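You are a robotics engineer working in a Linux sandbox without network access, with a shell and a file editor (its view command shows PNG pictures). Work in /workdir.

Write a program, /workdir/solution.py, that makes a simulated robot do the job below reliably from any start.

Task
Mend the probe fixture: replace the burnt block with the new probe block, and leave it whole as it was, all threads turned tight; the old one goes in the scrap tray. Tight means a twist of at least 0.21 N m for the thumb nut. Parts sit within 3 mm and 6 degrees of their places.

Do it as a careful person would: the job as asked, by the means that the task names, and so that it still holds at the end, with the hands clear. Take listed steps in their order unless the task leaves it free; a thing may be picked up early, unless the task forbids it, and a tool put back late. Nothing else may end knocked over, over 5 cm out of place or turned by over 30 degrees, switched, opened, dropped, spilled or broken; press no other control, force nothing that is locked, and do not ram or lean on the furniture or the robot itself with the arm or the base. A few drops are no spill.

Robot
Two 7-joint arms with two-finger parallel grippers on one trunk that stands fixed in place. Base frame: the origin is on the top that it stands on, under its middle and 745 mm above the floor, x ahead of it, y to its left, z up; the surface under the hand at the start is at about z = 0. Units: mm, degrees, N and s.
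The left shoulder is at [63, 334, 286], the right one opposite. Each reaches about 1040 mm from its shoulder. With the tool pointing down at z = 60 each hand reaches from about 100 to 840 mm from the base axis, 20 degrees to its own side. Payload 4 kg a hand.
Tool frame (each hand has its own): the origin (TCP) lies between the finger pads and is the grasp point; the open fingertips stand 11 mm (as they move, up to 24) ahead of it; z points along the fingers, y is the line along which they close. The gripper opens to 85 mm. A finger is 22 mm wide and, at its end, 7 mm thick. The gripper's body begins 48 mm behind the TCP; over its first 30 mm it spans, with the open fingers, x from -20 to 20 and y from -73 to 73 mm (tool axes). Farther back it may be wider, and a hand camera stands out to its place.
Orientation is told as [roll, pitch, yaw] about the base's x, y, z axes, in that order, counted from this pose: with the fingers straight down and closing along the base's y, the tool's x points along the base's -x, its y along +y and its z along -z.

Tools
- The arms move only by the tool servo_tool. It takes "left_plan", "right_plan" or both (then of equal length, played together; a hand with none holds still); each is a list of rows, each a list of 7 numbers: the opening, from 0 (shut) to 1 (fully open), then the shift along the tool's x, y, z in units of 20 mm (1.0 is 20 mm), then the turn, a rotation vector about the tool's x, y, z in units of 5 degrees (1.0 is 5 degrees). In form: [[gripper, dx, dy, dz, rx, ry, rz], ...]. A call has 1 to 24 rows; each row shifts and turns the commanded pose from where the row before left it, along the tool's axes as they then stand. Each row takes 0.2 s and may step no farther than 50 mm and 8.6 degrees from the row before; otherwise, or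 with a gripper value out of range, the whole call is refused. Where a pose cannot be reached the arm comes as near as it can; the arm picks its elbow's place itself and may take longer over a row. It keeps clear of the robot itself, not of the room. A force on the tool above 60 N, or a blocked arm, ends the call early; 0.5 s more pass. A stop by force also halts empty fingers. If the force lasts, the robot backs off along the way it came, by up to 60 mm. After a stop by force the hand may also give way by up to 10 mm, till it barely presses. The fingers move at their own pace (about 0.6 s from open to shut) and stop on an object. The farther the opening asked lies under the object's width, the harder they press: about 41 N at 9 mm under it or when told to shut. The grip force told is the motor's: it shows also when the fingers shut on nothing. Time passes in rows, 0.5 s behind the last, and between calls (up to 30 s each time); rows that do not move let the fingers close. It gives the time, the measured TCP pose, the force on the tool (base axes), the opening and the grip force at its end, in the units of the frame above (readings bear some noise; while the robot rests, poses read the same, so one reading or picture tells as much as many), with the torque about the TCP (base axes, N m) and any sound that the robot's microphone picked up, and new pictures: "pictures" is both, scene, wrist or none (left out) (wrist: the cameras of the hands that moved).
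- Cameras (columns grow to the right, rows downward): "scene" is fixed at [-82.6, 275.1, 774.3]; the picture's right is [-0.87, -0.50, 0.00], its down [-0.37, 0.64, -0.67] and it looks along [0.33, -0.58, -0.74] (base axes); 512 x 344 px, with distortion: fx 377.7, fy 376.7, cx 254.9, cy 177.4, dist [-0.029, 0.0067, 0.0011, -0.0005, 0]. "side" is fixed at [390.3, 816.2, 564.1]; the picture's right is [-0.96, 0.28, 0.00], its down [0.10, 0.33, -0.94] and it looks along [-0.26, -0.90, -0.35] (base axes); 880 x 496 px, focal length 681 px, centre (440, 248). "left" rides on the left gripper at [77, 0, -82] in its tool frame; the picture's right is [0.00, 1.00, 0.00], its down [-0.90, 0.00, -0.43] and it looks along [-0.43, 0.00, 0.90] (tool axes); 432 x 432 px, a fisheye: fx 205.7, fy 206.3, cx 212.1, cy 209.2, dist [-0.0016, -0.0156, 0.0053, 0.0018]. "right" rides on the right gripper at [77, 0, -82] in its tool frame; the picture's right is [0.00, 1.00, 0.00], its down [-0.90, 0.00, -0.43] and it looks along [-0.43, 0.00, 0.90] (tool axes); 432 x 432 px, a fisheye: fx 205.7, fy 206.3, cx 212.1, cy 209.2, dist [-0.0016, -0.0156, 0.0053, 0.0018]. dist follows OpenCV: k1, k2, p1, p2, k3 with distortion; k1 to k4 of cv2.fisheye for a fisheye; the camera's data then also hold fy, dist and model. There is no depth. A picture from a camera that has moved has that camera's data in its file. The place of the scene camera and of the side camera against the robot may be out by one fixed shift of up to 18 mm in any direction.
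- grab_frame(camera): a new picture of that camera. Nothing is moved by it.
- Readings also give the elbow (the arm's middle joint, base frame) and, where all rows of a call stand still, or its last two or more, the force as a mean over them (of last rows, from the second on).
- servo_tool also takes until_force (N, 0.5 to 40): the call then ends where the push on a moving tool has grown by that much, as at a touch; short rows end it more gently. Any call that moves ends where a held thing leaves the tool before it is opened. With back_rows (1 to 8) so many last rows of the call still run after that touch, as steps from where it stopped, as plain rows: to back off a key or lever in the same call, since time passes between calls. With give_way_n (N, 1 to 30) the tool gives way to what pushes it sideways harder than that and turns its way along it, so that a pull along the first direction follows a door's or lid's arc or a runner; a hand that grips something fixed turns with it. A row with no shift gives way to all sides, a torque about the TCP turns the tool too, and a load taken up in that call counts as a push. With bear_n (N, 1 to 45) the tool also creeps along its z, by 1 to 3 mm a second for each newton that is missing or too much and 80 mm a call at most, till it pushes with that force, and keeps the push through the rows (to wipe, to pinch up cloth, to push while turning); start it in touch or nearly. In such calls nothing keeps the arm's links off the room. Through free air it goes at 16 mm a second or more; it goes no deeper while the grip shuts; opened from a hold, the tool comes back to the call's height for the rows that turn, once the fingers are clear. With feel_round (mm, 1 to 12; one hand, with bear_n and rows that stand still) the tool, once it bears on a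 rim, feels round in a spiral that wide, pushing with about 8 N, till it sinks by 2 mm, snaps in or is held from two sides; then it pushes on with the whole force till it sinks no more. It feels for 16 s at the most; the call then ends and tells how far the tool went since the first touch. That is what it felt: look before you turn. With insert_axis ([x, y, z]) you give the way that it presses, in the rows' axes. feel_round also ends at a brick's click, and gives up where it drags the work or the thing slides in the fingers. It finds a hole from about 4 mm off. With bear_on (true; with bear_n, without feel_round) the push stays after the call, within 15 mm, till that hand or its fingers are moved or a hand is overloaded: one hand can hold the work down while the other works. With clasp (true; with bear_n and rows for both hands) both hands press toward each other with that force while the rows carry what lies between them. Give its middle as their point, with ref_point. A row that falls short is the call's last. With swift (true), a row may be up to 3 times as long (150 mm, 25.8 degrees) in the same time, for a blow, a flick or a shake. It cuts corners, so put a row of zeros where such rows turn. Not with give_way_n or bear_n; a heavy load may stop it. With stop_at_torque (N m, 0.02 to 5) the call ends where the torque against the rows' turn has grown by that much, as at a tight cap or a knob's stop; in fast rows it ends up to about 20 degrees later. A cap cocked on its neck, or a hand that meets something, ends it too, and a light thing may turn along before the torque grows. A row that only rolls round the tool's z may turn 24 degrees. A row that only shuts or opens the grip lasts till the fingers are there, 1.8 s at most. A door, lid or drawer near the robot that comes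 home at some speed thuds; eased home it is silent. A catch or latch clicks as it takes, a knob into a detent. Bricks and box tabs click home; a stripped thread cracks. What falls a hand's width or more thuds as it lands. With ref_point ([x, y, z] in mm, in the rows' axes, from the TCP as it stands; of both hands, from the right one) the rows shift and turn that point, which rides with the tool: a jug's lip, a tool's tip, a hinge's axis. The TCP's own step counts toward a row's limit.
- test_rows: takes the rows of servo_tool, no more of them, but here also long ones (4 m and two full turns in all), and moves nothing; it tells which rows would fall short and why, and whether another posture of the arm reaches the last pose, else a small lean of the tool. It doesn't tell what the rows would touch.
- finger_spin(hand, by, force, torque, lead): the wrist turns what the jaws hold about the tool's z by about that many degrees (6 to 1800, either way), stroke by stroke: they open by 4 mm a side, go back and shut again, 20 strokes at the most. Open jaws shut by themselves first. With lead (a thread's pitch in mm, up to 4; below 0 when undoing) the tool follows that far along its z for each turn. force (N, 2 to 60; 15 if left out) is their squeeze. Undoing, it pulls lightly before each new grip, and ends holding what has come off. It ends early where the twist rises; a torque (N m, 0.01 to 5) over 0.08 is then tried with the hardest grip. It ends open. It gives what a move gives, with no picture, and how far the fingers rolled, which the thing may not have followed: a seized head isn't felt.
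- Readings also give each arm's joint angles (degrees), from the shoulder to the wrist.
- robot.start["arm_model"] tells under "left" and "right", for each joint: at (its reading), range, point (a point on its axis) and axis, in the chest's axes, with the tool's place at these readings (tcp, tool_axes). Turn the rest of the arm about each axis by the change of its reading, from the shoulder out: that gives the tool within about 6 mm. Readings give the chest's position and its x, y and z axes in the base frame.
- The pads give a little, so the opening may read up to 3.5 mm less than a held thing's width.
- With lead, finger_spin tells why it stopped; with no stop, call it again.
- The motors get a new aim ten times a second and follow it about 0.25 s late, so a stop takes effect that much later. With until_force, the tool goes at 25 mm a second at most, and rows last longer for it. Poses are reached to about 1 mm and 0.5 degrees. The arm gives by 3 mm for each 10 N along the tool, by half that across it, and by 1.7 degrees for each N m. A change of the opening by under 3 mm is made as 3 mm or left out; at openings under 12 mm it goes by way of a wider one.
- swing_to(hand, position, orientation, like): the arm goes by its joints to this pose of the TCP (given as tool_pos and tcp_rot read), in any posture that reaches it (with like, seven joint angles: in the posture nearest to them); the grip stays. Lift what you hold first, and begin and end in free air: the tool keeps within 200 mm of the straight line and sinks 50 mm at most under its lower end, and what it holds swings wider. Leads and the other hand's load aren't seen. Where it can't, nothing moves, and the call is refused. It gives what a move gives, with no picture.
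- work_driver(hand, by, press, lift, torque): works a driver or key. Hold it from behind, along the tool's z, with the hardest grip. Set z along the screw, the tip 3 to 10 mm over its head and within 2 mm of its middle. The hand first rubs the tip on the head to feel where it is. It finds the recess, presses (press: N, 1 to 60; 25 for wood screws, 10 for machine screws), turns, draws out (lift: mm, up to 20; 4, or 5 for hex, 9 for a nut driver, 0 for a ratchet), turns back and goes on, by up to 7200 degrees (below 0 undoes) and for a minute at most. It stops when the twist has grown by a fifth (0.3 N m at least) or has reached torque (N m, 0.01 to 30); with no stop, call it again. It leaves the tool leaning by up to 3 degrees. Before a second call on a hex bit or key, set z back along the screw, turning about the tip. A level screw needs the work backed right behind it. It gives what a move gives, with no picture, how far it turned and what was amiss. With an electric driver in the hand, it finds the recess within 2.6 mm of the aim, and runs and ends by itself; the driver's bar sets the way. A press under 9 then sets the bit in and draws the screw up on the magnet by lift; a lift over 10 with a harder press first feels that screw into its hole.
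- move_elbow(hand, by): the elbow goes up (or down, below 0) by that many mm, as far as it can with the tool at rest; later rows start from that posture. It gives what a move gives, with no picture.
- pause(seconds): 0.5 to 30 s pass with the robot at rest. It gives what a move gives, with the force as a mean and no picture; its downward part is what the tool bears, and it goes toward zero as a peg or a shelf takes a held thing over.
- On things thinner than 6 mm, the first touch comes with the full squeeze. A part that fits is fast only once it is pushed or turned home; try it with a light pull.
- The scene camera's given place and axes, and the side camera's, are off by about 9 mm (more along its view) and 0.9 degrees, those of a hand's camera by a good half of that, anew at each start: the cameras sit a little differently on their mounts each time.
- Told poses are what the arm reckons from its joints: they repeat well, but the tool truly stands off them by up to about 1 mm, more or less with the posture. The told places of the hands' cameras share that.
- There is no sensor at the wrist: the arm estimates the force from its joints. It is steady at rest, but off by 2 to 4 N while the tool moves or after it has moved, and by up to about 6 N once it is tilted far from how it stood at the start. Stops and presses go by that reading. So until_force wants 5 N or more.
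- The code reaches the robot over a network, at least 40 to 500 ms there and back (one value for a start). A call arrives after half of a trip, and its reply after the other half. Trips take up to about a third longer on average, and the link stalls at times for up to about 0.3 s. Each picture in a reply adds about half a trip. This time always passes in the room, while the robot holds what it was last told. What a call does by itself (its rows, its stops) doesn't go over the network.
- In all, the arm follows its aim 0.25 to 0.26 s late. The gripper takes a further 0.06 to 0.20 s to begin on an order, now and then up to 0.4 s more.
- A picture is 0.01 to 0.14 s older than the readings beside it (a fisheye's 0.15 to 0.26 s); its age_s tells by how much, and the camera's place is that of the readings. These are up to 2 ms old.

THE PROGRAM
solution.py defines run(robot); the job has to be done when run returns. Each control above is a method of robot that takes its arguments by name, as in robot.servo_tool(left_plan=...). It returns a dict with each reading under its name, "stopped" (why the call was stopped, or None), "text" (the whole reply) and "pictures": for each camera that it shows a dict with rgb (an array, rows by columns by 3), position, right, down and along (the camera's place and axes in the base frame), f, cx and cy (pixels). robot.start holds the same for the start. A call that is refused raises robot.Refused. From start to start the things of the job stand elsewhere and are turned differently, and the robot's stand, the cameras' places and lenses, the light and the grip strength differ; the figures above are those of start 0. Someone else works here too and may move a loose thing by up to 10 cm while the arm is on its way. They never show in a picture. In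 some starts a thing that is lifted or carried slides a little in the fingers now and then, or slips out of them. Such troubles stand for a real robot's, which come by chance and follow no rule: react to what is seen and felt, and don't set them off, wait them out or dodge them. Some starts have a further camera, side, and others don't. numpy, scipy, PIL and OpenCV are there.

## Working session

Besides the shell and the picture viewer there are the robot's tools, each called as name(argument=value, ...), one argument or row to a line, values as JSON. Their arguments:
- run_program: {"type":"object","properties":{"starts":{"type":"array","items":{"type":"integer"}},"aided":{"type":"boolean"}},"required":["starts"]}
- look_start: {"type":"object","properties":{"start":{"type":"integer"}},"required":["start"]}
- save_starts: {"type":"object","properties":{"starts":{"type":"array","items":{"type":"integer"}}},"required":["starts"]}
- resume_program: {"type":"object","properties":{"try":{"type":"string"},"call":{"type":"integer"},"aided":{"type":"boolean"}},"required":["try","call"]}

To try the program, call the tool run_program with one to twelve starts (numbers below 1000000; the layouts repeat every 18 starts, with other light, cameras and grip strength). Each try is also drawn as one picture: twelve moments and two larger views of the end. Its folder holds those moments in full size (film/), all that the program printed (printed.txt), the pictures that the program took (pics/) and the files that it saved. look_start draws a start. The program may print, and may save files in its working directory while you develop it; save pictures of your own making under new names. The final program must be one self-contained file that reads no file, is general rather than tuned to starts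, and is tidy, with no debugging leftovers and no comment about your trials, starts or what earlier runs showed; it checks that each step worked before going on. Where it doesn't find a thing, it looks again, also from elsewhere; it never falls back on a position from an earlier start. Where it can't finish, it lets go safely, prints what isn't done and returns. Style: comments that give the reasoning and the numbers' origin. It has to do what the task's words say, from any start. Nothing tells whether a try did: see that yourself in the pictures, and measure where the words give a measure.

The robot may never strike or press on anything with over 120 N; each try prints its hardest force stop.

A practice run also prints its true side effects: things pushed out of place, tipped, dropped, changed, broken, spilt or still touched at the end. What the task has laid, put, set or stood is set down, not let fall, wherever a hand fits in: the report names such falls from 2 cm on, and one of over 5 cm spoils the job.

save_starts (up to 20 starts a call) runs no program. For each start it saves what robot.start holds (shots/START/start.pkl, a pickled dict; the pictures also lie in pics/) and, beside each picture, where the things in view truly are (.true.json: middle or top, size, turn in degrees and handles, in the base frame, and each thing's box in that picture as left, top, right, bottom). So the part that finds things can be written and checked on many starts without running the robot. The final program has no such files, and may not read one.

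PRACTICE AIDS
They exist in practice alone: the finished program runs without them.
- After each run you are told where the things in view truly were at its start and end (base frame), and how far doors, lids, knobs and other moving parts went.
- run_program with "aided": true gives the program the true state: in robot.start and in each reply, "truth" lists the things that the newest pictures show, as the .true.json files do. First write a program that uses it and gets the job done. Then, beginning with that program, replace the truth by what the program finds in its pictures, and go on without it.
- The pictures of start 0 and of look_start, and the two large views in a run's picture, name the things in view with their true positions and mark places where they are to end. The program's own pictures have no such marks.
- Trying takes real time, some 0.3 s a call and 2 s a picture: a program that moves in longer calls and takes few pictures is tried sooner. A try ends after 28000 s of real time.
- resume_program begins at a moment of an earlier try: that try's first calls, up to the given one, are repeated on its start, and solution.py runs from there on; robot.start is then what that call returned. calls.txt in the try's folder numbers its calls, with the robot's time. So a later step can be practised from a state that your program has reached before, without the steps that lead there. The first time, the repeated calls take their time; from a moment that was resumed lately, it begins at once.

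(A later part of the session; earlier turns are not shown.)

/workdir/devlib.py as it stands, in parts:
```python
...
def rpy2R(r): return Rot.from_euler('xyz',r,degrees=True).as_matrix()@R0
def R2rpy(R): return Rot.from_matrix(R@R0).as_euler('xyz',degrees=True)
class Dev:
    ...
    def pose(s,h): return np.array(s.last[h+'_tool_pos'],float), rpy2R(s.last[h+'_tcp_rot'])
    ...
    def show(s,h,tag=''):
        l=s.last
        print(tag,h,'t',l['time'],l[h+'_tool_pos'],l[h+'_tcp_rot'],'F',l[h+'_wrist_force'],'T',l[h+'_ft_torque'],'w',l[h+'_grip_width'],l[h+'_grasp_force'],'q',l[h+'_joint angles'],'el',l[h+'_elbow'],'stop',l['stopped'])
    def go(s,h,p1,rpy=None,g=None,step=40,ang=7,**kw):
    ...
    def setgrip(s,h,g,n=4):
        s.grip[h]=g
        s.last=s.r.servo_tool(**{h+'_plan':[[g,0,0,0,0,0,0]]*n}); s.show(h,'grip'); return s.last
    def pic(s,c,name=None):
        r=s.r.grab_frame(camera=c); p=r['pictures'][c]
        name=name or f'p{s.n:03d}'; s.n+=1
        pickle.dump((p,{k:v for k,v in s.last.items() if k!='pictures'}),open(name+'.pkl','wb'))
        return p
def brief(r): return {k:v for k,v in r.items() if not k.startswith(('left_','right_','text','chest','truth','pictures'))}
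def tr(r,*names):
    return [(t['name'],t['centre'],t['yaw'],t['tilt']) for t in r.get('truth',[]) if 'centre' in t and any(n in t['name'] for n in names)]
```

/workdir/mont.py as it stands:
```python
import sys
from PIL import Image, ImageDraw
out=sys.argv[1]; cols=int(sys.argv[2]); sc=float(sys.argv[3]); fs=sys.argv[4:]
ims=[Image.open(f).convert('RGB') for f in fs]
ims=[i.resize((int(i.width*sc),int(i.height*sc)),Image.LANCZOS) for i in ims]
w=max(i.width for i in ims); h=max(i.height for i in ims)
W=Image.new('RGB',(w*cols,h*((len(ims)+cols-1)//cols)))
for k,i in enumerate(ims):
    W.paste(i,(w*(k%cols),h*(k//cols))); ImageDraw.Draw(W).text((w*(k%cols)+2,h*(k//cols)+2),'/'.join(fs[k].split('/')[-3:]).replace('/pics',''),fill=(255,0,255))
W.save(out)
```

View /workdir/pics/a.png

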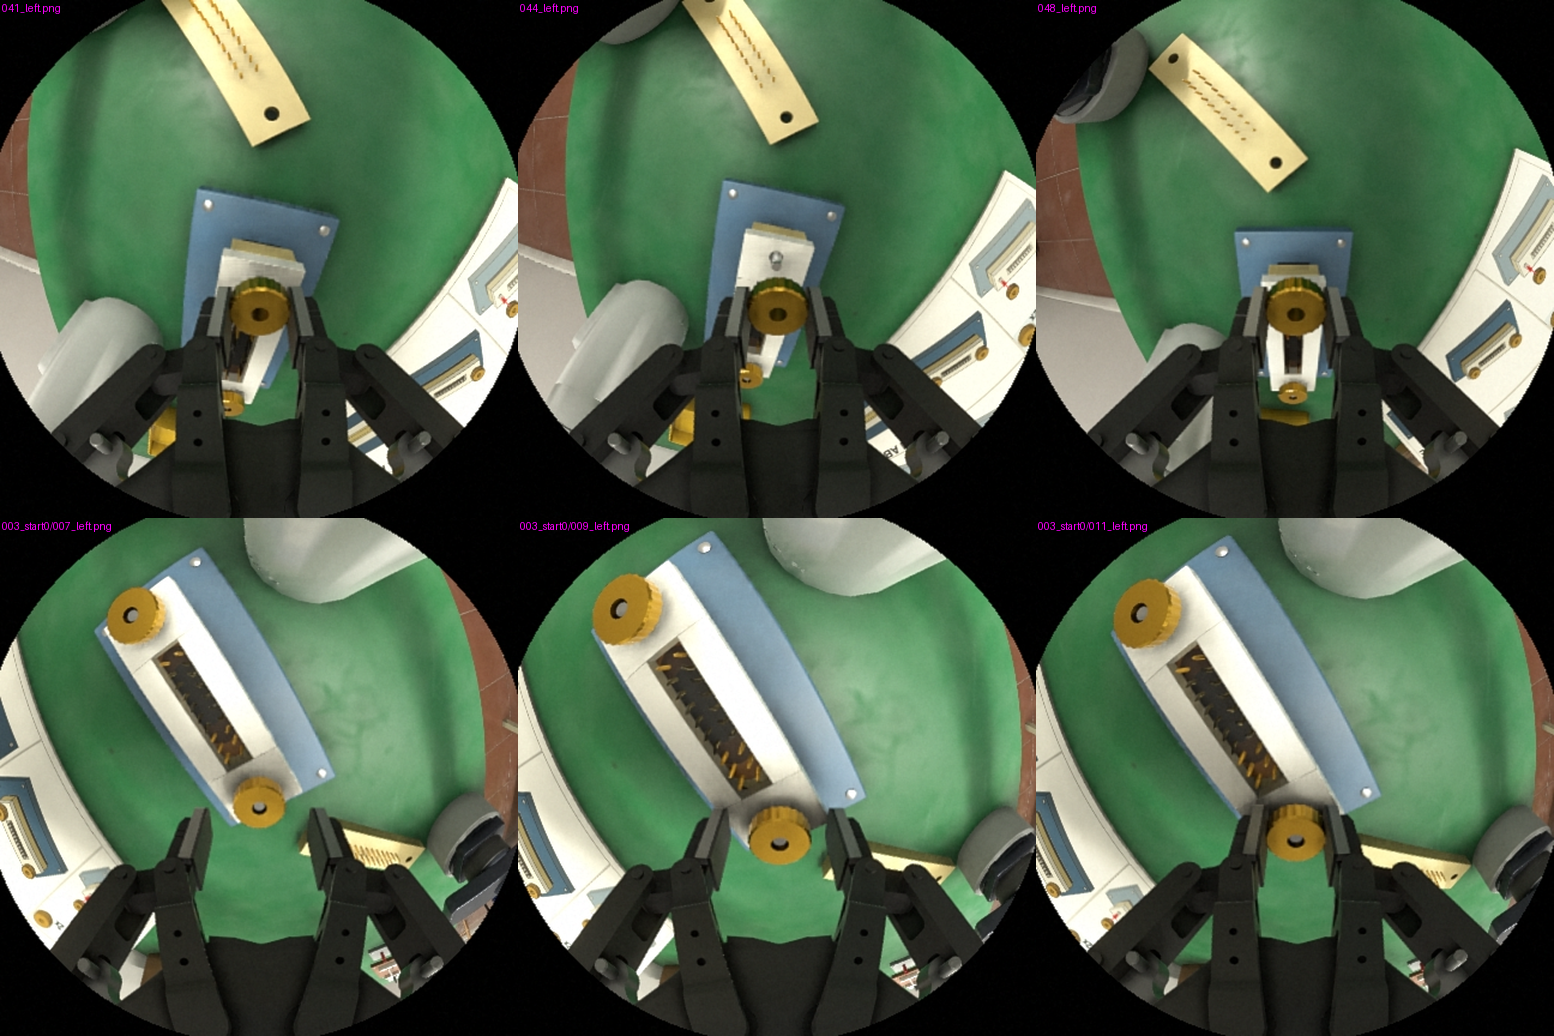

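View /workdir/pics/b.png

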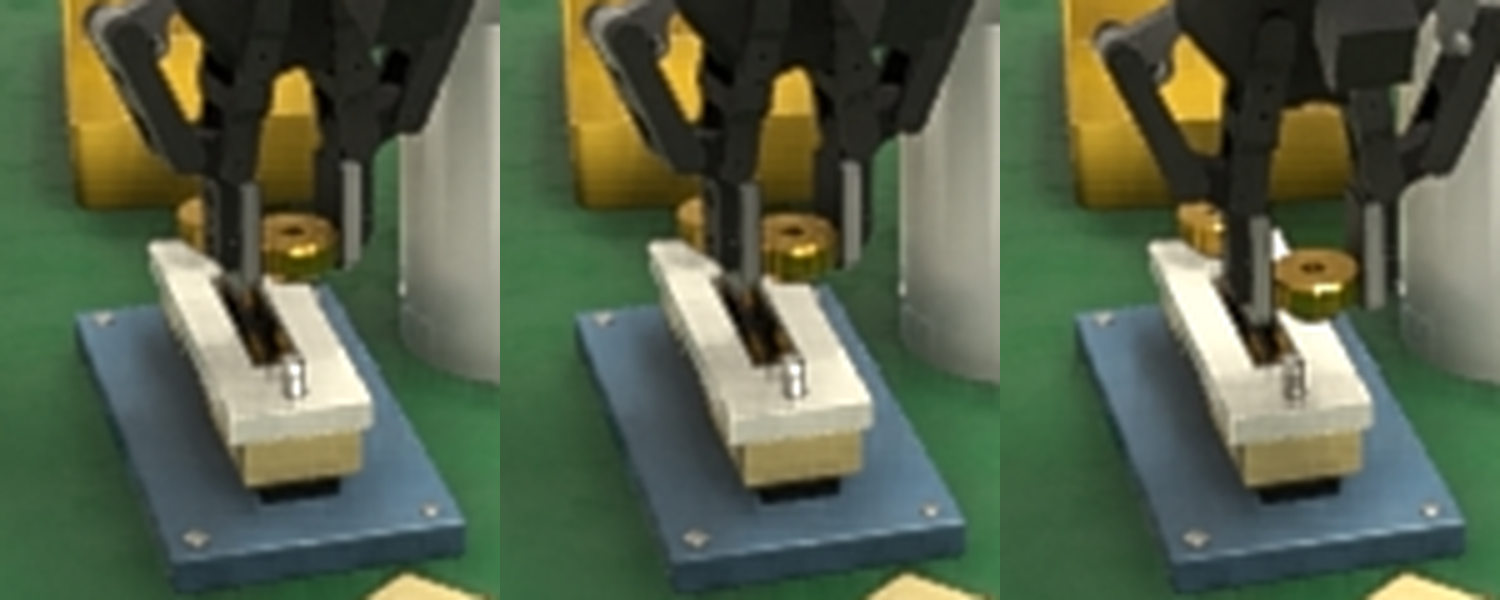

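```bash
cd /workdir; tail -3 runs/004_start0/calls.txt; cat > solution.py <<'E'
import sys; sys.path.insert(0,'/workdir')
from devlib import *
def run(robot):
    d=Dev(robot)
    h='left'; d.grip[h]=0.25
    d.go(h,[250,-100,120],[0,0,-90])
    d.go(h,[250,-100,35],[0,0,-90])
    r=d.go(h,[250,-100,20],step=3,until_force=6); print(r['text'],tr(r,'nut'))
    d.setgrip(h,0.55); 
    r=d.go(h,[250,-100,130]); d.pic(h); print(tr(r,'nut'))
    d.go(h,[200,-327,130],[0,0,-170])
    d.go(h,[177,-327,100],[0,0,-170]); d.pic(h); d.pic('side')
    d.go(h,[177,-327,76],step=10)
    d.setgrip(h,0.25)
    t=time.time()
    for i in range(4):
        d.last=r=robot.finger_spin(hand=h,by=-1800,force=25,lead=-1.25,torque=1.0); d.show(h); print(brief(r),tr(r,'nut'),time.time()-t)
        if r['left_grip_width']<33: break
    d.pic(h); d.pic('side')
E
```

```text
36 351.9 s servo_tool
37 351.9 s grab_frame
38 352.0 s grab_frame
```

resume_program(
  try="004_start0",
  call=36,
  aided=true,
)

```text
start 0: the program ran to its end; ended at 488 s after 16 calls; force stops 0; side effects: pf nut is still touched; picture: runs/005_start0/film.png
truly, at the start (base frame, mm): probe block middle [124.0, -62.0, 15.0], turned -50.0 degrees; guide plate middle [177.0, -265.0, 45.0], turned -90.0 degrees; thumb nut middle [177.0, -203.0, 58.0], turned -90.0 degrees; thumb nut middle [177.0, -327.0, 58.0], turned -90.0 degrees; burnt block middle [177.0, -265.0, 39.0], turned -90.0 degrees; scrap tray top [133.0, -581.0, 4.0], turned -98.0 degrees; leaflet middle [453.0, -293.0, 133.0], turned -104.0 degrees; small probe carton middle [547.0, 155.0, 50.0], turned -86.0 degrees; small pin carton middle [537.0, -765.0, 50.0], turned -89.0 degrees; scrap tray middle [133.0, -581.0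, 20.0], turned -98.0 degrees
truly, at the end (base frame, mm): probe block middle [124.0, -62.0, 15.0], turned -50.0 degrees; guide plate middle [177.0, -265.0, 45.0], turned -90.0 degrees; thumb nut middle [250.0, -97.0, 8.0], turned -176.0 degrees; thumb nut middle [177.0, -327.0, 60.0], turned 11.0 degrees; burnt block middle [177.0, -265.0, 39.0], turned -90.0 degrees; scrap tray top [133.0, -581.0, 4.0], turned -98.0 degrees; scrap tray middle [133.0, -581.0, 20.0], turned -98.0 degrees; leaflet middle [453.0, -293.0, 133.0], turned -104.0 degrees; small pin carton middle [537.0, -765.0, 50.0], turned -89.0 degrees
left joints allow a turn about the tool's z of: [360.0, -70.0]
chest position: [0.1, -0.1, 285.8]
chest axes: [[1.0, 0.0, 0.0], [0.0, 1.0, 0.0], [0.0, 0.0, 1.0]]
stopped in row 5 (left hand): the force on the tool changed by as much as was asked; the commanded pose now lies on the row's line, as far along as the tool got [('thumb nut', [250.0, -97.0, 8.0], -176.0, 1), ('thumb nut', [177.0, -327.0, 58.0], -90.0, 0)]
grip left t 357.5 [250.2, -99.7, 24.8] [0.0, 0.2, -90.0] F [0.5, -2.3, 3.1] T [0.32, -0.02, -0.03] w 46.4 0.1 q [81.4, 45.0, 23.7, 102.0, -26.8, 38.8, -132.6] el [110.0, 35.1, 582.1] stop None
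go left t 358.7 [249.3, -99.6, 130.5] [0.1, 0.1, -90.0] F [-0.5, -1.2, 0.9] T [0.03, -0.06, 0.03] w 46.4 0.1 q [85.4, 34.6, 29.5, 97.7, -20.3, 53.2, -137.8] el [84.8, 90.1, 630.1] stop None
[('thumb nut', [250.0, -97.0, 8.0], -176.0, 0), ('thumb nut', [177.0, -327.0, 58.0], -90.0, 0)]
go left t 361.6 [204.6, -303.9, 129.3] [-0.4, 0.4, -161.9] F [-0.7, 0.1, 0.8] T [-0.15, -0.12, 0.13] w 46.4 0.0 q [81.1, 56.0, 10.7, 49.4, -8.8, 75.6, -90.9] el [119.0, -14.9, 520.1] stop None
go left t 365.3 [190.2, -315.1, 115.0] [0.1, 0.0, -165.8] F [-1.1, 0.4, -0.1] T [-0.22, -0.23, -0.05] w 46.4 0.0 q [60.2, 71.2, -69.0, 46.9, 62.2, 88.4, -117.4] el [265.1, -9.1, 427.1] stop None
go left t 367.1 [177.7, -327.0, 76.2] [0.0, 0.0, -165.8] F [-0.2, -0.5, 0.2] T [-0.07, -0.17, -0.08] w 46.4 0.1 q [62.3, 74.2, -66.8, 45.9, 62.6, 85.2, -118.1] el [254.9, -22.8, 405.9] stop None
grip left t 368.8 [177.4, -326.7, 76.6] [0.0, 0.0, -165.8] F [0.1, -1.6, -0.2] T [0.06, -0.05, -0.06] w 29.2 31.9 q [62.3, 74.2, -66.8, 45.9, 62.6, 85.3, -118.1] el [254.9, -22.8, 405.9] stop None
 left t 431.2 [177.1, -326.6, 77.2] [0.0, 0.8, -136.2] F [0.5, -0.1, 0.5] T [-0.05, 0.14, -0.15] w 44.0 0.0 q [61.9, 78.8, -80.4, 45.0, 75.7, 91.9, -149.9] el [263.0, -28.1, 374.2] stop None
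{'stopped': None, 'time': 431.2, 'fingers rolled': -330.0, 'strokes': 6} [('thumb nut', [250.0, -97.0, 8.0], -176.0, 0), ('thumb nut', [177.0, -327.0, 59.0], -121.0, 0)] 47.42156004905701
 left t 488.0 [176.6, -327.3, 77.8] [-0.7, 0.4, -140.1] F [1.6, -2.3, -0.2] T [0.11, 0.07, -0.09] w 30.0 41.4 q [62.3, 84.7, -97.5, 44.0, 91.4, 99.8, -146.5] el [265.3, -34.8, 330.9] stop the arm has no room for the strokes
{'stopped': 'the arm has no room for the strokes', 'time': 488.0, 'fingers rolled': -138.0, 'strokes': 5} [('thumb nut', [250.0, -97.0, 8.0], -176.0, 0), ('thumb nut', [177.0, -327.0, 60.0], 11.0, 0)] 80.88420343399048
```

```bash
cd /workdir; ls runs/005_start0/pics runs/005_start0/film; cd runs/005_start0/pics; python3 ../../../mont.py /workdir/pics/a.png 2 0.85 $(ls *side.png | tail -2) $(ls *left.png | tail -2)
```

```text
runs/005_start0/film:
00_190s.png
01_227s.png
02_227s.png
03_274s.png
04_320s.png
05_350s.png
06_350s.png
07_369s.png
08_431s.png
09_488s.png
10_488s.png
11_488s.png

runs/005_start0/pics:
055_left.json
055_left.png
058_left.json
058_left.png
059_side.json
059_side.png
067_left.json
067_left.png
068_side.json
068_side.png
```

View /workdir/pics/a.png

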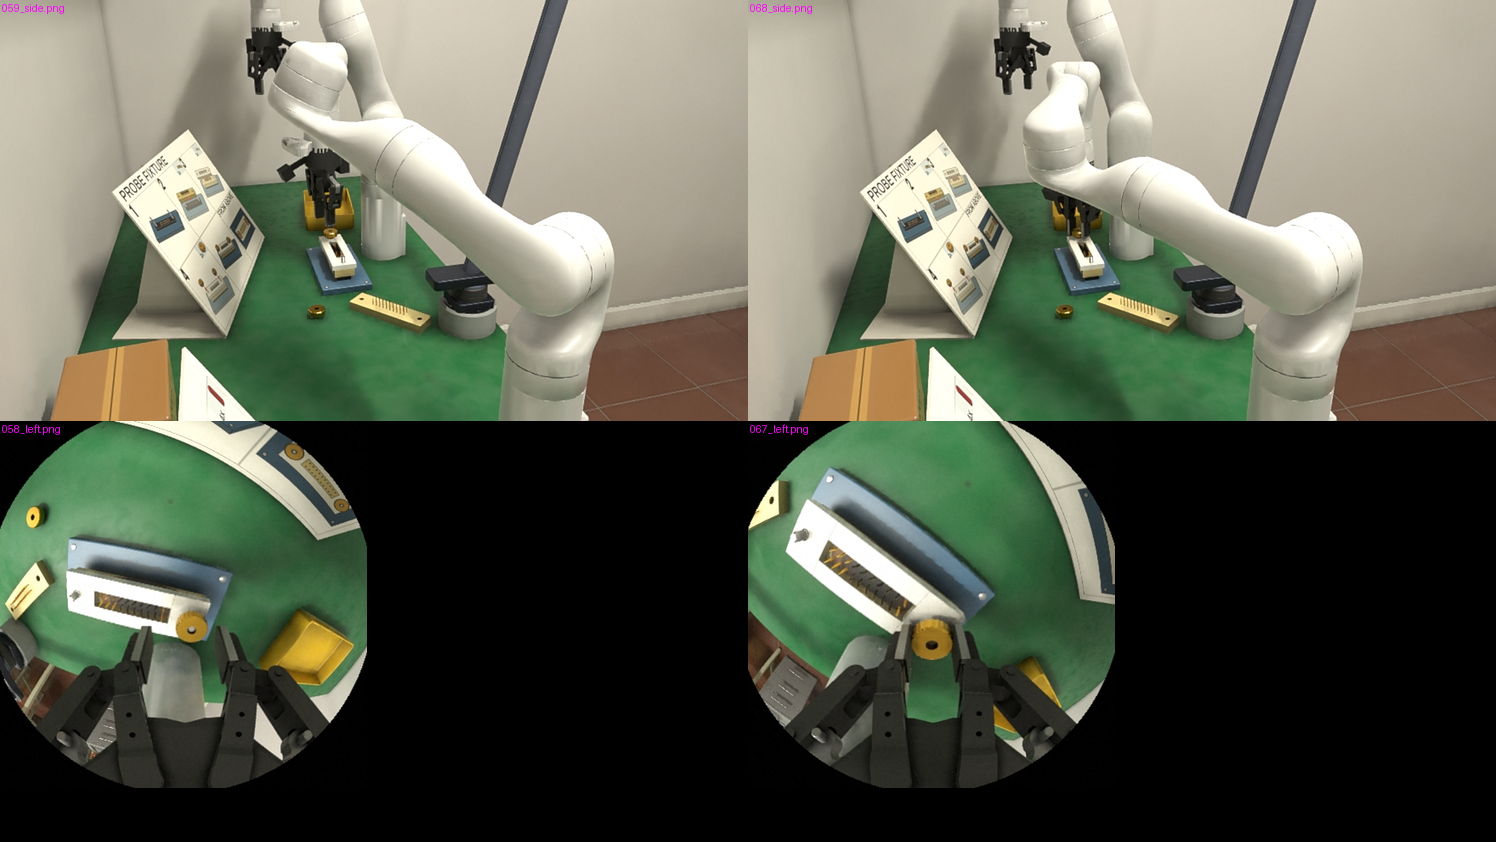

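```bash
cd /workdir; cat > kin.py <<'E'
import numpy as np, cv2
from scipy.spatial.transform import Rotation as Rot
from devlib import rpy2R,R2rpy
def rot(a,t):
    K=np.array([[0,-a[2],a[1]],[a[2],0,-a[0]],[-a[1],a[0],0]])
    return np.eye(3)+np.sin(t)*K+(1-np.cos(t))*K@K
class Arm:
    def __init__(s,start,h):
        m=start['arm_model'][h]; c=np.array(start['chest position']); 
        s.at=np.array(m['at']); s.lim=np.array(m['range']); s.P=np.array(m['point'])+c
        s.A=np.array(m['axis']); s.A/=np.linalg.norm(s.A,axis=1)[:,None]
        s.tcp=np.array(m['tcp'])+c; s.R=np.array(m['tool_axes']).T
    def fk(s,q):
        R=np.eye(3); t=np.zeros(3); P=[];A=[];Rs=[]
        for i in range(7):
            P.append(R@s.P[i]+t); A.append(R@s.A[i])
            Ri=rot(s.A[i],np.radians(q[i]-s.at[i])); t=t+R@(s.P[i]-Ri@s.P[i]); R=R@Ri
        return R@s.tcp+t,R@s.R,np.array(P),np.array(A)
    def ik(s,p,R,q,fix=None,n=100):
        q=np.array(q,float)
        for _ in range(n):
            t,Rt,P,A=s.fk(q)
            e=np.r_[p-t,300*Rot.from_matrix(R@Rt.T).as_rotvec()]
            if np.linalg.norm(e)<.05: return q
            J=np.r_[np.cross(A,t-P).T,300*A.T]
            if fix is not None: J[:,fix]=0
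            dq=np.degrees(J.T@np.linalg.solve(J@J.T+100*np.eye(6),e))
            q=np.clip(q+dq*min(1,20/np.abs(dq).max()),s.lim[:,0],s.lim[:,1])
        return None
def project(c,X):
    X=np.asarray(X,float); M=np.array([c['right'],c['down'],c['along']]); Y=(X-c['position'])@M.T
    x,y,z=Y[...,0],Y[...,1],Y[...,2]; fy=c.get('fy',c['f'])
    if c.get('model')=='fisheye':
        r=np.hypot(x,y)+1e-9; th=np.arctan2(r,z); k=c['dist']; t2=th*th
        d=th*(1+t2*(k[0]+t2*(k[1]+t2*(k[2]+t2*k[3]))))/r
        return np.stack([c['cx']+c['f']*x*d,c['cy']+fy*y*d],-1)
    x=x/z;y=y/z
    if 'dist' in c:
        k1,k2,p1,p2,k3=c['dist']; r2=x*x+y*y; g=1+r2*(k1+r2*(k2+r2*k3))
        x,y=x*g+2*p1*x*y+p2*(r2+2*x*x),y*g+p1*(r2+2*y*y)+2*p2*x*y
    return np.stack([c['cx']+c['f']*x,c['cy']+fy*y],-1)
def ortho(c,z,x0,x1,y0,y1,res):
    # rows: x decreasing downward ; columns: y decreasing to the right
    xs=np.arange(x1,x0,-res); ys=np.arange(y1,y0,-res)
    X,Y=np.meshgrid(xs,ys,indexing='ij'); uv=project(c,np.stack([X,Y,X*0+z],-1)).astype(np.float32)
    return cv2.remap(c['rgb'],uv[...,0],uv[...,1],cv2.INTER_CUBIC)
def loadpic(path):
    import json
    from PIL import Image
    c=json.load(open(path.replace('.png','.json'))); c['rgb']=np.array(Image.open(path).convert('RGB'))
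    for k in('position','right','down','along'): c[k]=np.array(c[k])
    return c
E
python3 - <<'E'
import pickle,numpy as np,cv2
from kin import *
from PIL import Image
st=pickle.load(open('shots/0/start.pkl','rb'))
a=Arm(st,'right'); l=Arm(st,'left')
np.set_printoptions(precision=1,suppress=True)
print(a.fk(np.zeros(7))[2], a.fk(np.zeros(7))[0]); print(l.fk(np.zeros(7))[2])
for q in ([0,-20,90,95,0,70,-100],):
    for p,yaw in (([120,-680,350],-90),([100,-650,380],-90),([200,-600,380],-60)):
        r=a.ik(np.array(p,float),rpy2R([0,0,yaw]),q,fix=1); print(p,r, None if r is None else a.fk(r)[2][3])
# pole: draw guesses
ims=[]
for s,cam in((0,'side'),(5,'scene'),(4,'scene'),(14,'side')):
    st=pickle.load(open(f'shots/{s}/start.pkl','rb')); c=st['pictures'][cam]; im=c['rgb'].copy()
    sc=880/im.shape[1]; im=cv2.resize(im,None,fx=sc,fy=sc,interpolation=cv2.INTER_CUBIC)
    for x,col in((0,(255,0,0)),(-100,(0,255,0)),(-200,(0,0,255)),(50,(255,255,0))):
        for z in range(0,1000,50):
            u=project(c,[x,0,z])*sc; cv2.circle(im,(int(u[0]),int(u[1])),2+(z%200==0)*2,col,-1)
    for h in('left','right'):
        A=Arm(st,h); t,R,P,Ax=A.fk(A.at); pts=np.r_[P,[t]]; u=(project(c,pts)*sc).astype(int)
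        for i in range(7): cv2.line(im,tuple(u[i]),tuple(u[i+1]),(255,0,255),1)
        for i in range(8):
            dist=(pts[i]-c['position'])@c['along']
            cv2.circle(im,tuple(u[i]),int(abs(50*c['f']*sc/dist)),(255,0,255),1)
    ims.append(Image.fromarray(im))
W=Image.new('RGB',(1760,1184))
for i,m in enumerate(ims): W.paste(m,(880*(i%2),592*(i//2)))
W.save('pics/a.png')
E
```

```text
[[  60.1 -330.1  157.5]
 [  60.1 -335.5  285.8]
 [  60.1 -341.8  496.2]
 [  60.2 -335.5  706.6]
 [  60.2 -329.   915. ]
 [  60.2 -328.9 1020.9]
 [  60.2 -328.8 1188.3]] [  60.2 -328.7 1330.4]
[[  60.1  329.9  157.5]
 [  60.2  335.3  285.8]
 [  60.1  341.6  496.2]
 [  60.1  335.3  706.6]
 [  60.1  328.9  915. ]
 [  60.1  328.7 1021. ]
 [  60.2  328.5 1188.5]]
[120, -680, 350] None None
[100, -650, 380] None None
[200, -600, 380] None None
```

View /workdir/pics/a.png

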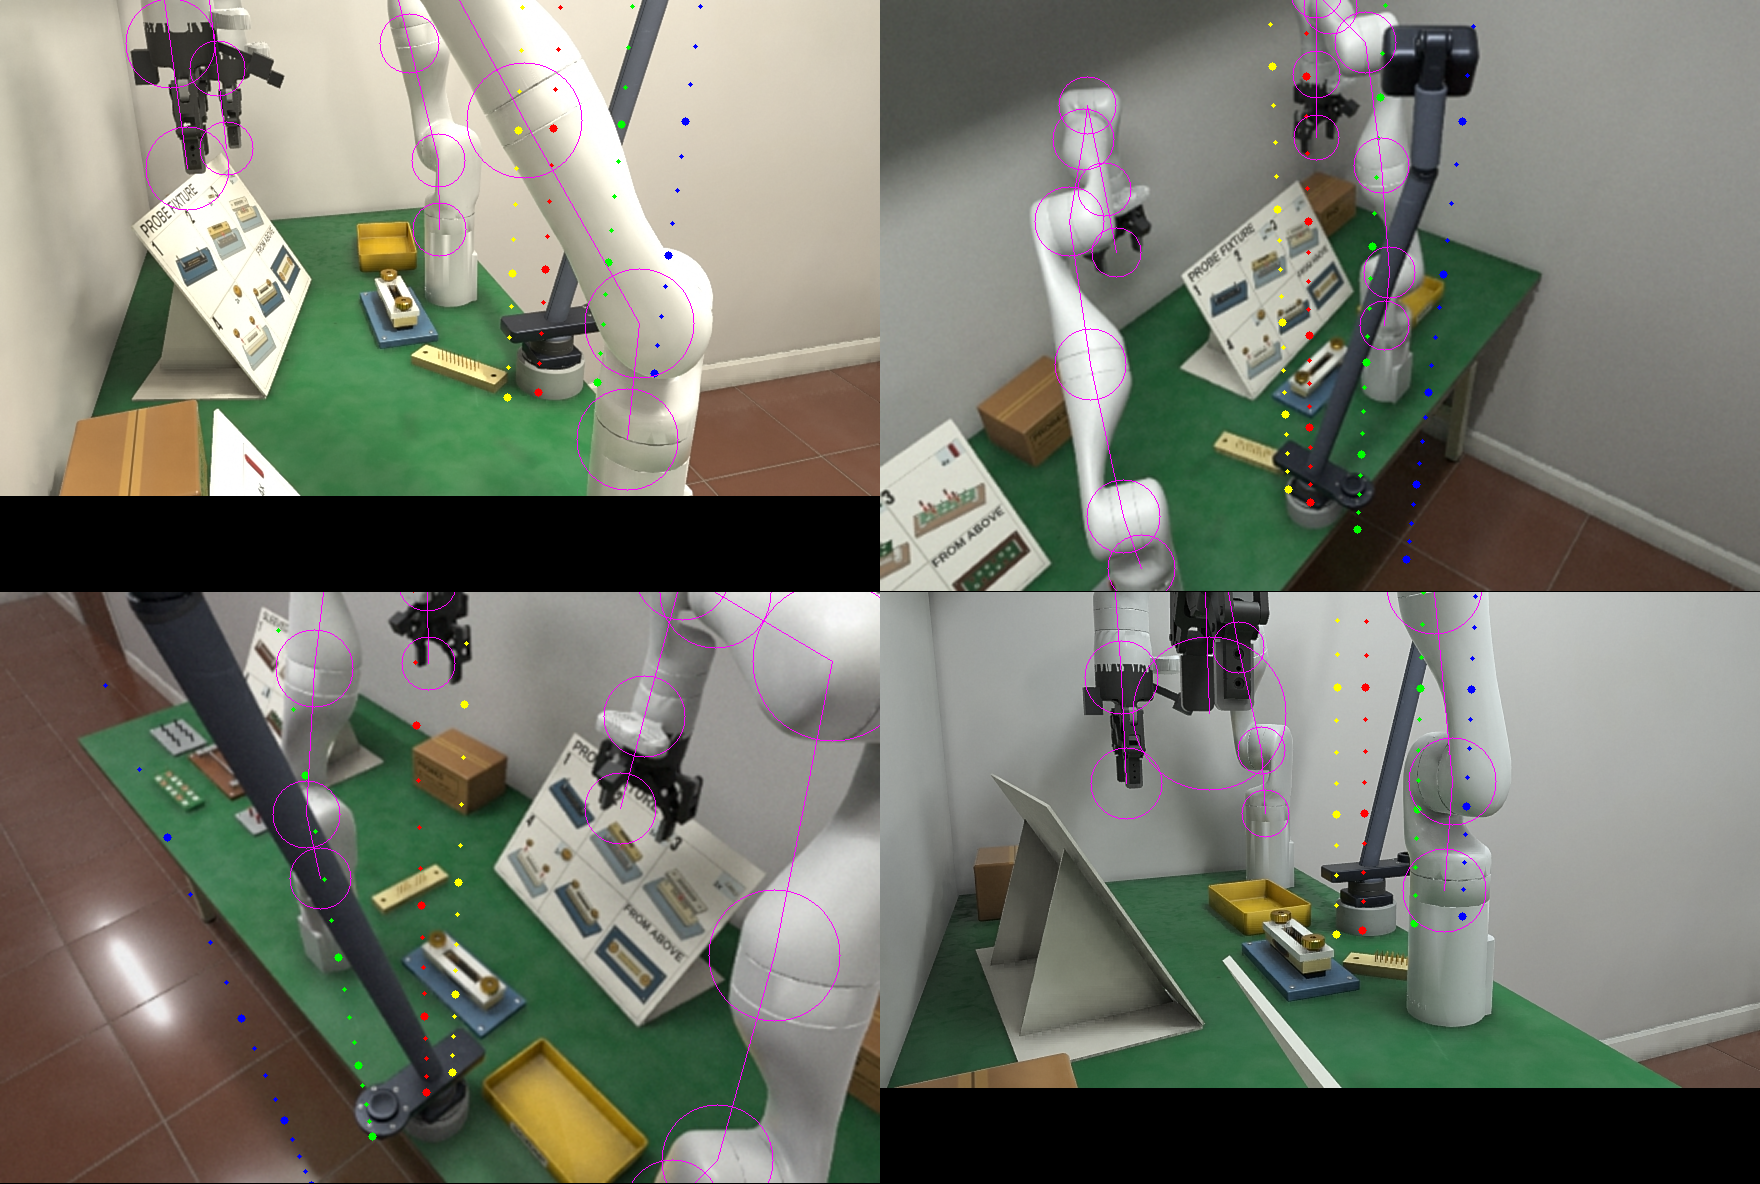

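```bash
cd /workdir; python3 - <<'E'
import pickle,numpy as np
from kin import *
from scipy.optimize import least_squares
np.set_printoptions(precision=1,suppress=True)
st=pickle.load(open('shots/0/start.pkl','rb'))
for h in('right','left'):
  a=Arm(st,h)
  for q4 in ([0,-18,70,115],[0,-20,70,110],[0,-15,60,120]):
    r=least_squares(lambda w:a.fk(np.r_[q4,w,-120])[1][:2,2],[0,60]); q=np.r_[q4,r.x,-120]
    t,R,P,A=a.fk(q); print(h,q,t,R2rpy(R),P[3],P[5])
E
cat > solution.py <<'E'
import sys; sys.path.insert(0,'/workdir')
from devlib import *
from kin import *
from scipy.optimize import least_squares
def run(robot):
    d=Dev(robot); t0=time.time()
    h='left'
    a=Arm(robot.start,'right'); q4=[0,-18,70,115]
    r=least_squares(lambda w:a.fk(np.r_[q4,w,-120])[1][:2,2],[0,60]); q=np.r_[q4,r.x,-120]
    t,R,P,A=a.fk(q)
    d.go('right',d.pose('right')[0]*[1,1,0]+[0,0,400])
    d.last=robot.swing_to(hand='right',position=list(t),orientation=list(R2rpy(R)),like=list(q)); d.show('right','park')
    d.go(h,[250,-24,371],[0,0,20])
    d.go(h,[177,-203,200],[0,0,90],g=0.5)
    d.go(h,[177,-327,110],[0,0,180]); d.pic('side'); d.pic('scene')
    d.go(h,[177,-327,76],step=10)
    for s in(1,-1):
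        print(robot.test_rows(left_plan=[[.5,0,0,0,0,0,2*s]]*14)['text'])
    d.go(h,[177,-327,76],[0,0,125])
    def roll(g,deg,dz=0):
        n=int(np.ceil(abs(deg)/23)); return [[g,0,0,dz/n/20,0,0,deg/n/5]]*n
    Z=lambda g:[[g,0,0,0,0,0,0]]
    for i in range(26):
        rows=Z(.25)+roll(.25,-110,-.38)+Z(.25)
        d.last=r=robot.servo_tool(left_plan=rows); d.show(h,'turned %d'%i); print(tr(r,'nut'))
        if i>=18:
            p,R=d.pose(h); d.grip[h]=.25
            d.go(h,p+[0,0,3]); print(tr(d.last,'nut'))
            if d.last['left_wrist_force'][2]>-4: 
                print('OFF?'); break
            d.go(h,p)
        d.setgrip(h,.47,1)
        d.last=robot.servo_tool(left_plan=roll(.47,110,.38)); d.show(h,'back')
        if i%4==3: d.go(h,[177,-327,76],[0,0,125])
    print(time.time()-t0)
    d.pic(h); d.pic('side')
E
```

```text
right [   0.   -18.    70.   115.    17.8   72.2 -120. ] [  75.5 -605.1  283.9] [-0.  -0.  -3.5] [ -64.2 -339.7  687.9] [  75.3 -605.1  593.4]
right [   0.   -20.    70.   110.    19.2   77.8 -120. ] [  59.4 -615.   309.3] [-0.  -0.  -4.6] [ -78.2 -339.7  683.3] [  59.3 -615.   618.8]
right [   0.   -15.    60.   120.    14.    68.2 -120. ] [ 134.3 -571.1  269. ] [-0.  -0.   6.1] [ -43.4 -338.7  693.7] [ 134.1 -571.2  578.5]
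left [   0.   -18.    70.   115.    17.8   72.2 -120. ] [ 75.6 604.8 283.9] [-0.   0.   3.5] [-64.2 339.4 687.8] [ 75.3 604.9 593.4]
left [   0.   -20.    70.   110.    19.2   77.8 -120. ] [ 59.6 614.7 309.3] [-0.   0.   4.6] [-78.2 339.4 683.2] [ 59.3 614.8 618.8]
left [   0.   -15.    60.   120.    14.    68.2 -120. ] [134.4 570.8 269. ] [-0.   0.  -6.1] [-43.5 338.4 693.7] [134.1 570.9 578.5]
```

run_program(
  starts=[0],
  aided=true,
)

```text
start 0: the program ran to its end; ended at 138 s after 78 calls; force stops 0; side effects: pf nut is still touched; picture: runs/006_start0/film.png
truly, at the start (base frame, mm): probe block middle [124.0, -62.0, 15.0], turned -50.0 degrees; guide plate middle [177.0, -265.0, 45.0], turned -90.0 degrees; thumb nut middle [177.0, -203.0, 58.0], turned -90.0 degrees; thumb nut middle [177.0, -327.0, 58.0], turned -90.0 degrees; burnt block middle [177.0, -265.0, 39.0], turned -90.0 degrees; scrap tray top [133.0, -581.0, 4.0], turned -98.0 degrees; leaflet middle [453.0, -293.0, 133.0], turned -104.0 degrees; small probe carton middle [547.0, 155.0, 50.0], turned -86.0 degrees; small pin carton middle [537.0, -765.0, 50.0], turned -89.0 degrees; scrap tray middle [133.0, -581.0, 20.0], turned -98.0 degrees
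truly, at the end (base frame, mm): probe block middle [124.0, -62.0, 15.0], turned -50.0 degrees; guide plate middle [177.0, -265.0, 45.0], turned -90.0 degrees; thumb nut middle [177.0, -203.0, 58.0], turned -90.0 degrees; thumb nut middle [177.0, -327.0, 68.0], turned -49.0 degrees; burnt block middle [177.0, -265.0, 39.0], turned -90.0 degrees; scrap tray top [133.0, -581.0, 4.0], turned -98.0 degrees; scrap tray middle [133.0, -581.0, 20.0], turned -98.0 degrees; leaflet middle [453.0, -293.0, 133.0], turned -104.0 degrees
8, -37.4] el [195.1, -23.9, 469.9] stop None
turned 17 left t 123.3 [176.5, -326.9, 76.4] [0.2, 0.0, -124.8] F [2.2, -0.4, 0.5] T [0.1, 0.1, 0.02] w 29.6 29.8 q [95.7, 66.3, 48.6, 48.9, -44.4, 78.8, -115.8] el [28.9, -56.1, 451.0] stop None
[('thumb nut', [177.0, -203.0, 58.0], -90.0, 0), ('thumb nut', [177.0, -327.0, 65.0], 92.0, 0)]
grip left t 124.3 [176.5, -326.9, 76.4] [0.2, 0.0, -124.8] F [1.0, -0.8, 0.4] T [0.05, 0.06, 0.04] w 40.4 0.0 q [95.7, 66.3, 48.5, 48.9, -44.3, 78.7, -115.8] el [28.9, -56.1, 451.0] stop None
back left t 126.4 [176.6, -326.6, 75.5] [0.1, 0.1, 125.1] F [0.4, -0.9, 0.6] T [0.08, 0.1, -0.01] w 40.4 0.0 q [70.0, 64.5, -30.0, 47.0, 28.0, 73.7, -37.5] el [195.0, -23.8, 470.0] stop None
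turned 18 left t 129.0 [176.6, -327.1, 77.0] [0.1, -0.3, -125.0] F [0.6, 0.4, 1.0] T [0.09, 0.06, 0.01] w 29.6 31.9 q [95.7, 66.2, 48.7, 49.1, -44.8, 78.7, -115.3] el [28.8, -55.9, 451.0] stop None
[('thumb nut', [177.0, -203.0, 58.0], -90.0, 0), ('thumb nut', [177.0, -327.0, 65.0], -159.0, 0)]
go left t 129.8 [176.6, -327.1, 77.1] [0.1, -0.3, -125.1] F [0.7, -2.5, -4.8] T [0.06, 0.01, 0.01] w 29.6 32.4 q [95.7, 66.2, 48.6, 49.1, -44.6, 78.6, -115.2] el [28.9, -56.0, 452.0] stop None
[('thumb nut', [177.0, -203.0, 58.0], -90.0, 0), ('thumb nut', [177.0, -327.0, 65.0], -159.0, 0)]
go left t 130.6 [176.5, -327.1, 77.0] [0.1, -0.3, -125.1] F [0.6, -2.0, -6.6] T [0.02, -0.02, 0.01] w 29.6 32.0 q [95.7, 66.1, 48.6, 49.2, -44.6, 78.6, -115.2] el [28.9, -56.0, 452.0] stop None
grip left t 132.4 [176.6, -327.2, 77.2] [0.2, -0.3, -125.1] F [0.5, -1.4, -1.0] T [0.1, 0.04, -0.02] w 39.6 0.1 q [95.7, 66.1, 48.6, 49.2, -44.6, 78.6, -115.2] el [28.9, -56.0, 452.0] stop None
back left t 134.4 [176.7, -326.6, 78.5] [0.1, 0.1, 124.8] F [-0.4, -0.6, 0.5] T [-0.04, -0.14, -0.08] w 39.6 0.1 q [69.9, 64.4, -30.4, 46.7, 28.3, 74.2, -37.3] el [196.0, -23.0, 470.0] stop None
turned 19 left t 137.0 [176.1, -327.3, 79.6] [0.2, -0.2, -124.9] F [0.8, -1.8, 1.4] T [0.34, -0.01, 0.0] w 28.8 27.9 q [95.7, 66.0, 48.6, 48.9, -44.3, 78.9, -115.6] el [28.8, -55.0, 453.1] stop None
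[('thumb nut', [177.0, -203.0, 58.0], -90.0, 0), ('thumb nut', [177.0, -327.0, 65.0], -49.0, 0)]
go left t 137.8 [176.4, -327.0, 82.5] [0.2, -0.2, -125.0] F [1.6, -2.3, -1.1] T [0.41, 0.05, -0.06] w 28.8 27.9 q [95.7, 65.7, 48.5, 48.9, -44.1, 79.1, -115.6] el [30.1, -54.1, 454.0] stop None
[('thumb nut', [177.0, -203.0, 58.0], -90.0, 0), ('thumb nut', [177.0, -327.0, 68.0], -49.0, 0)]
OFF?
82.25621318817139
```

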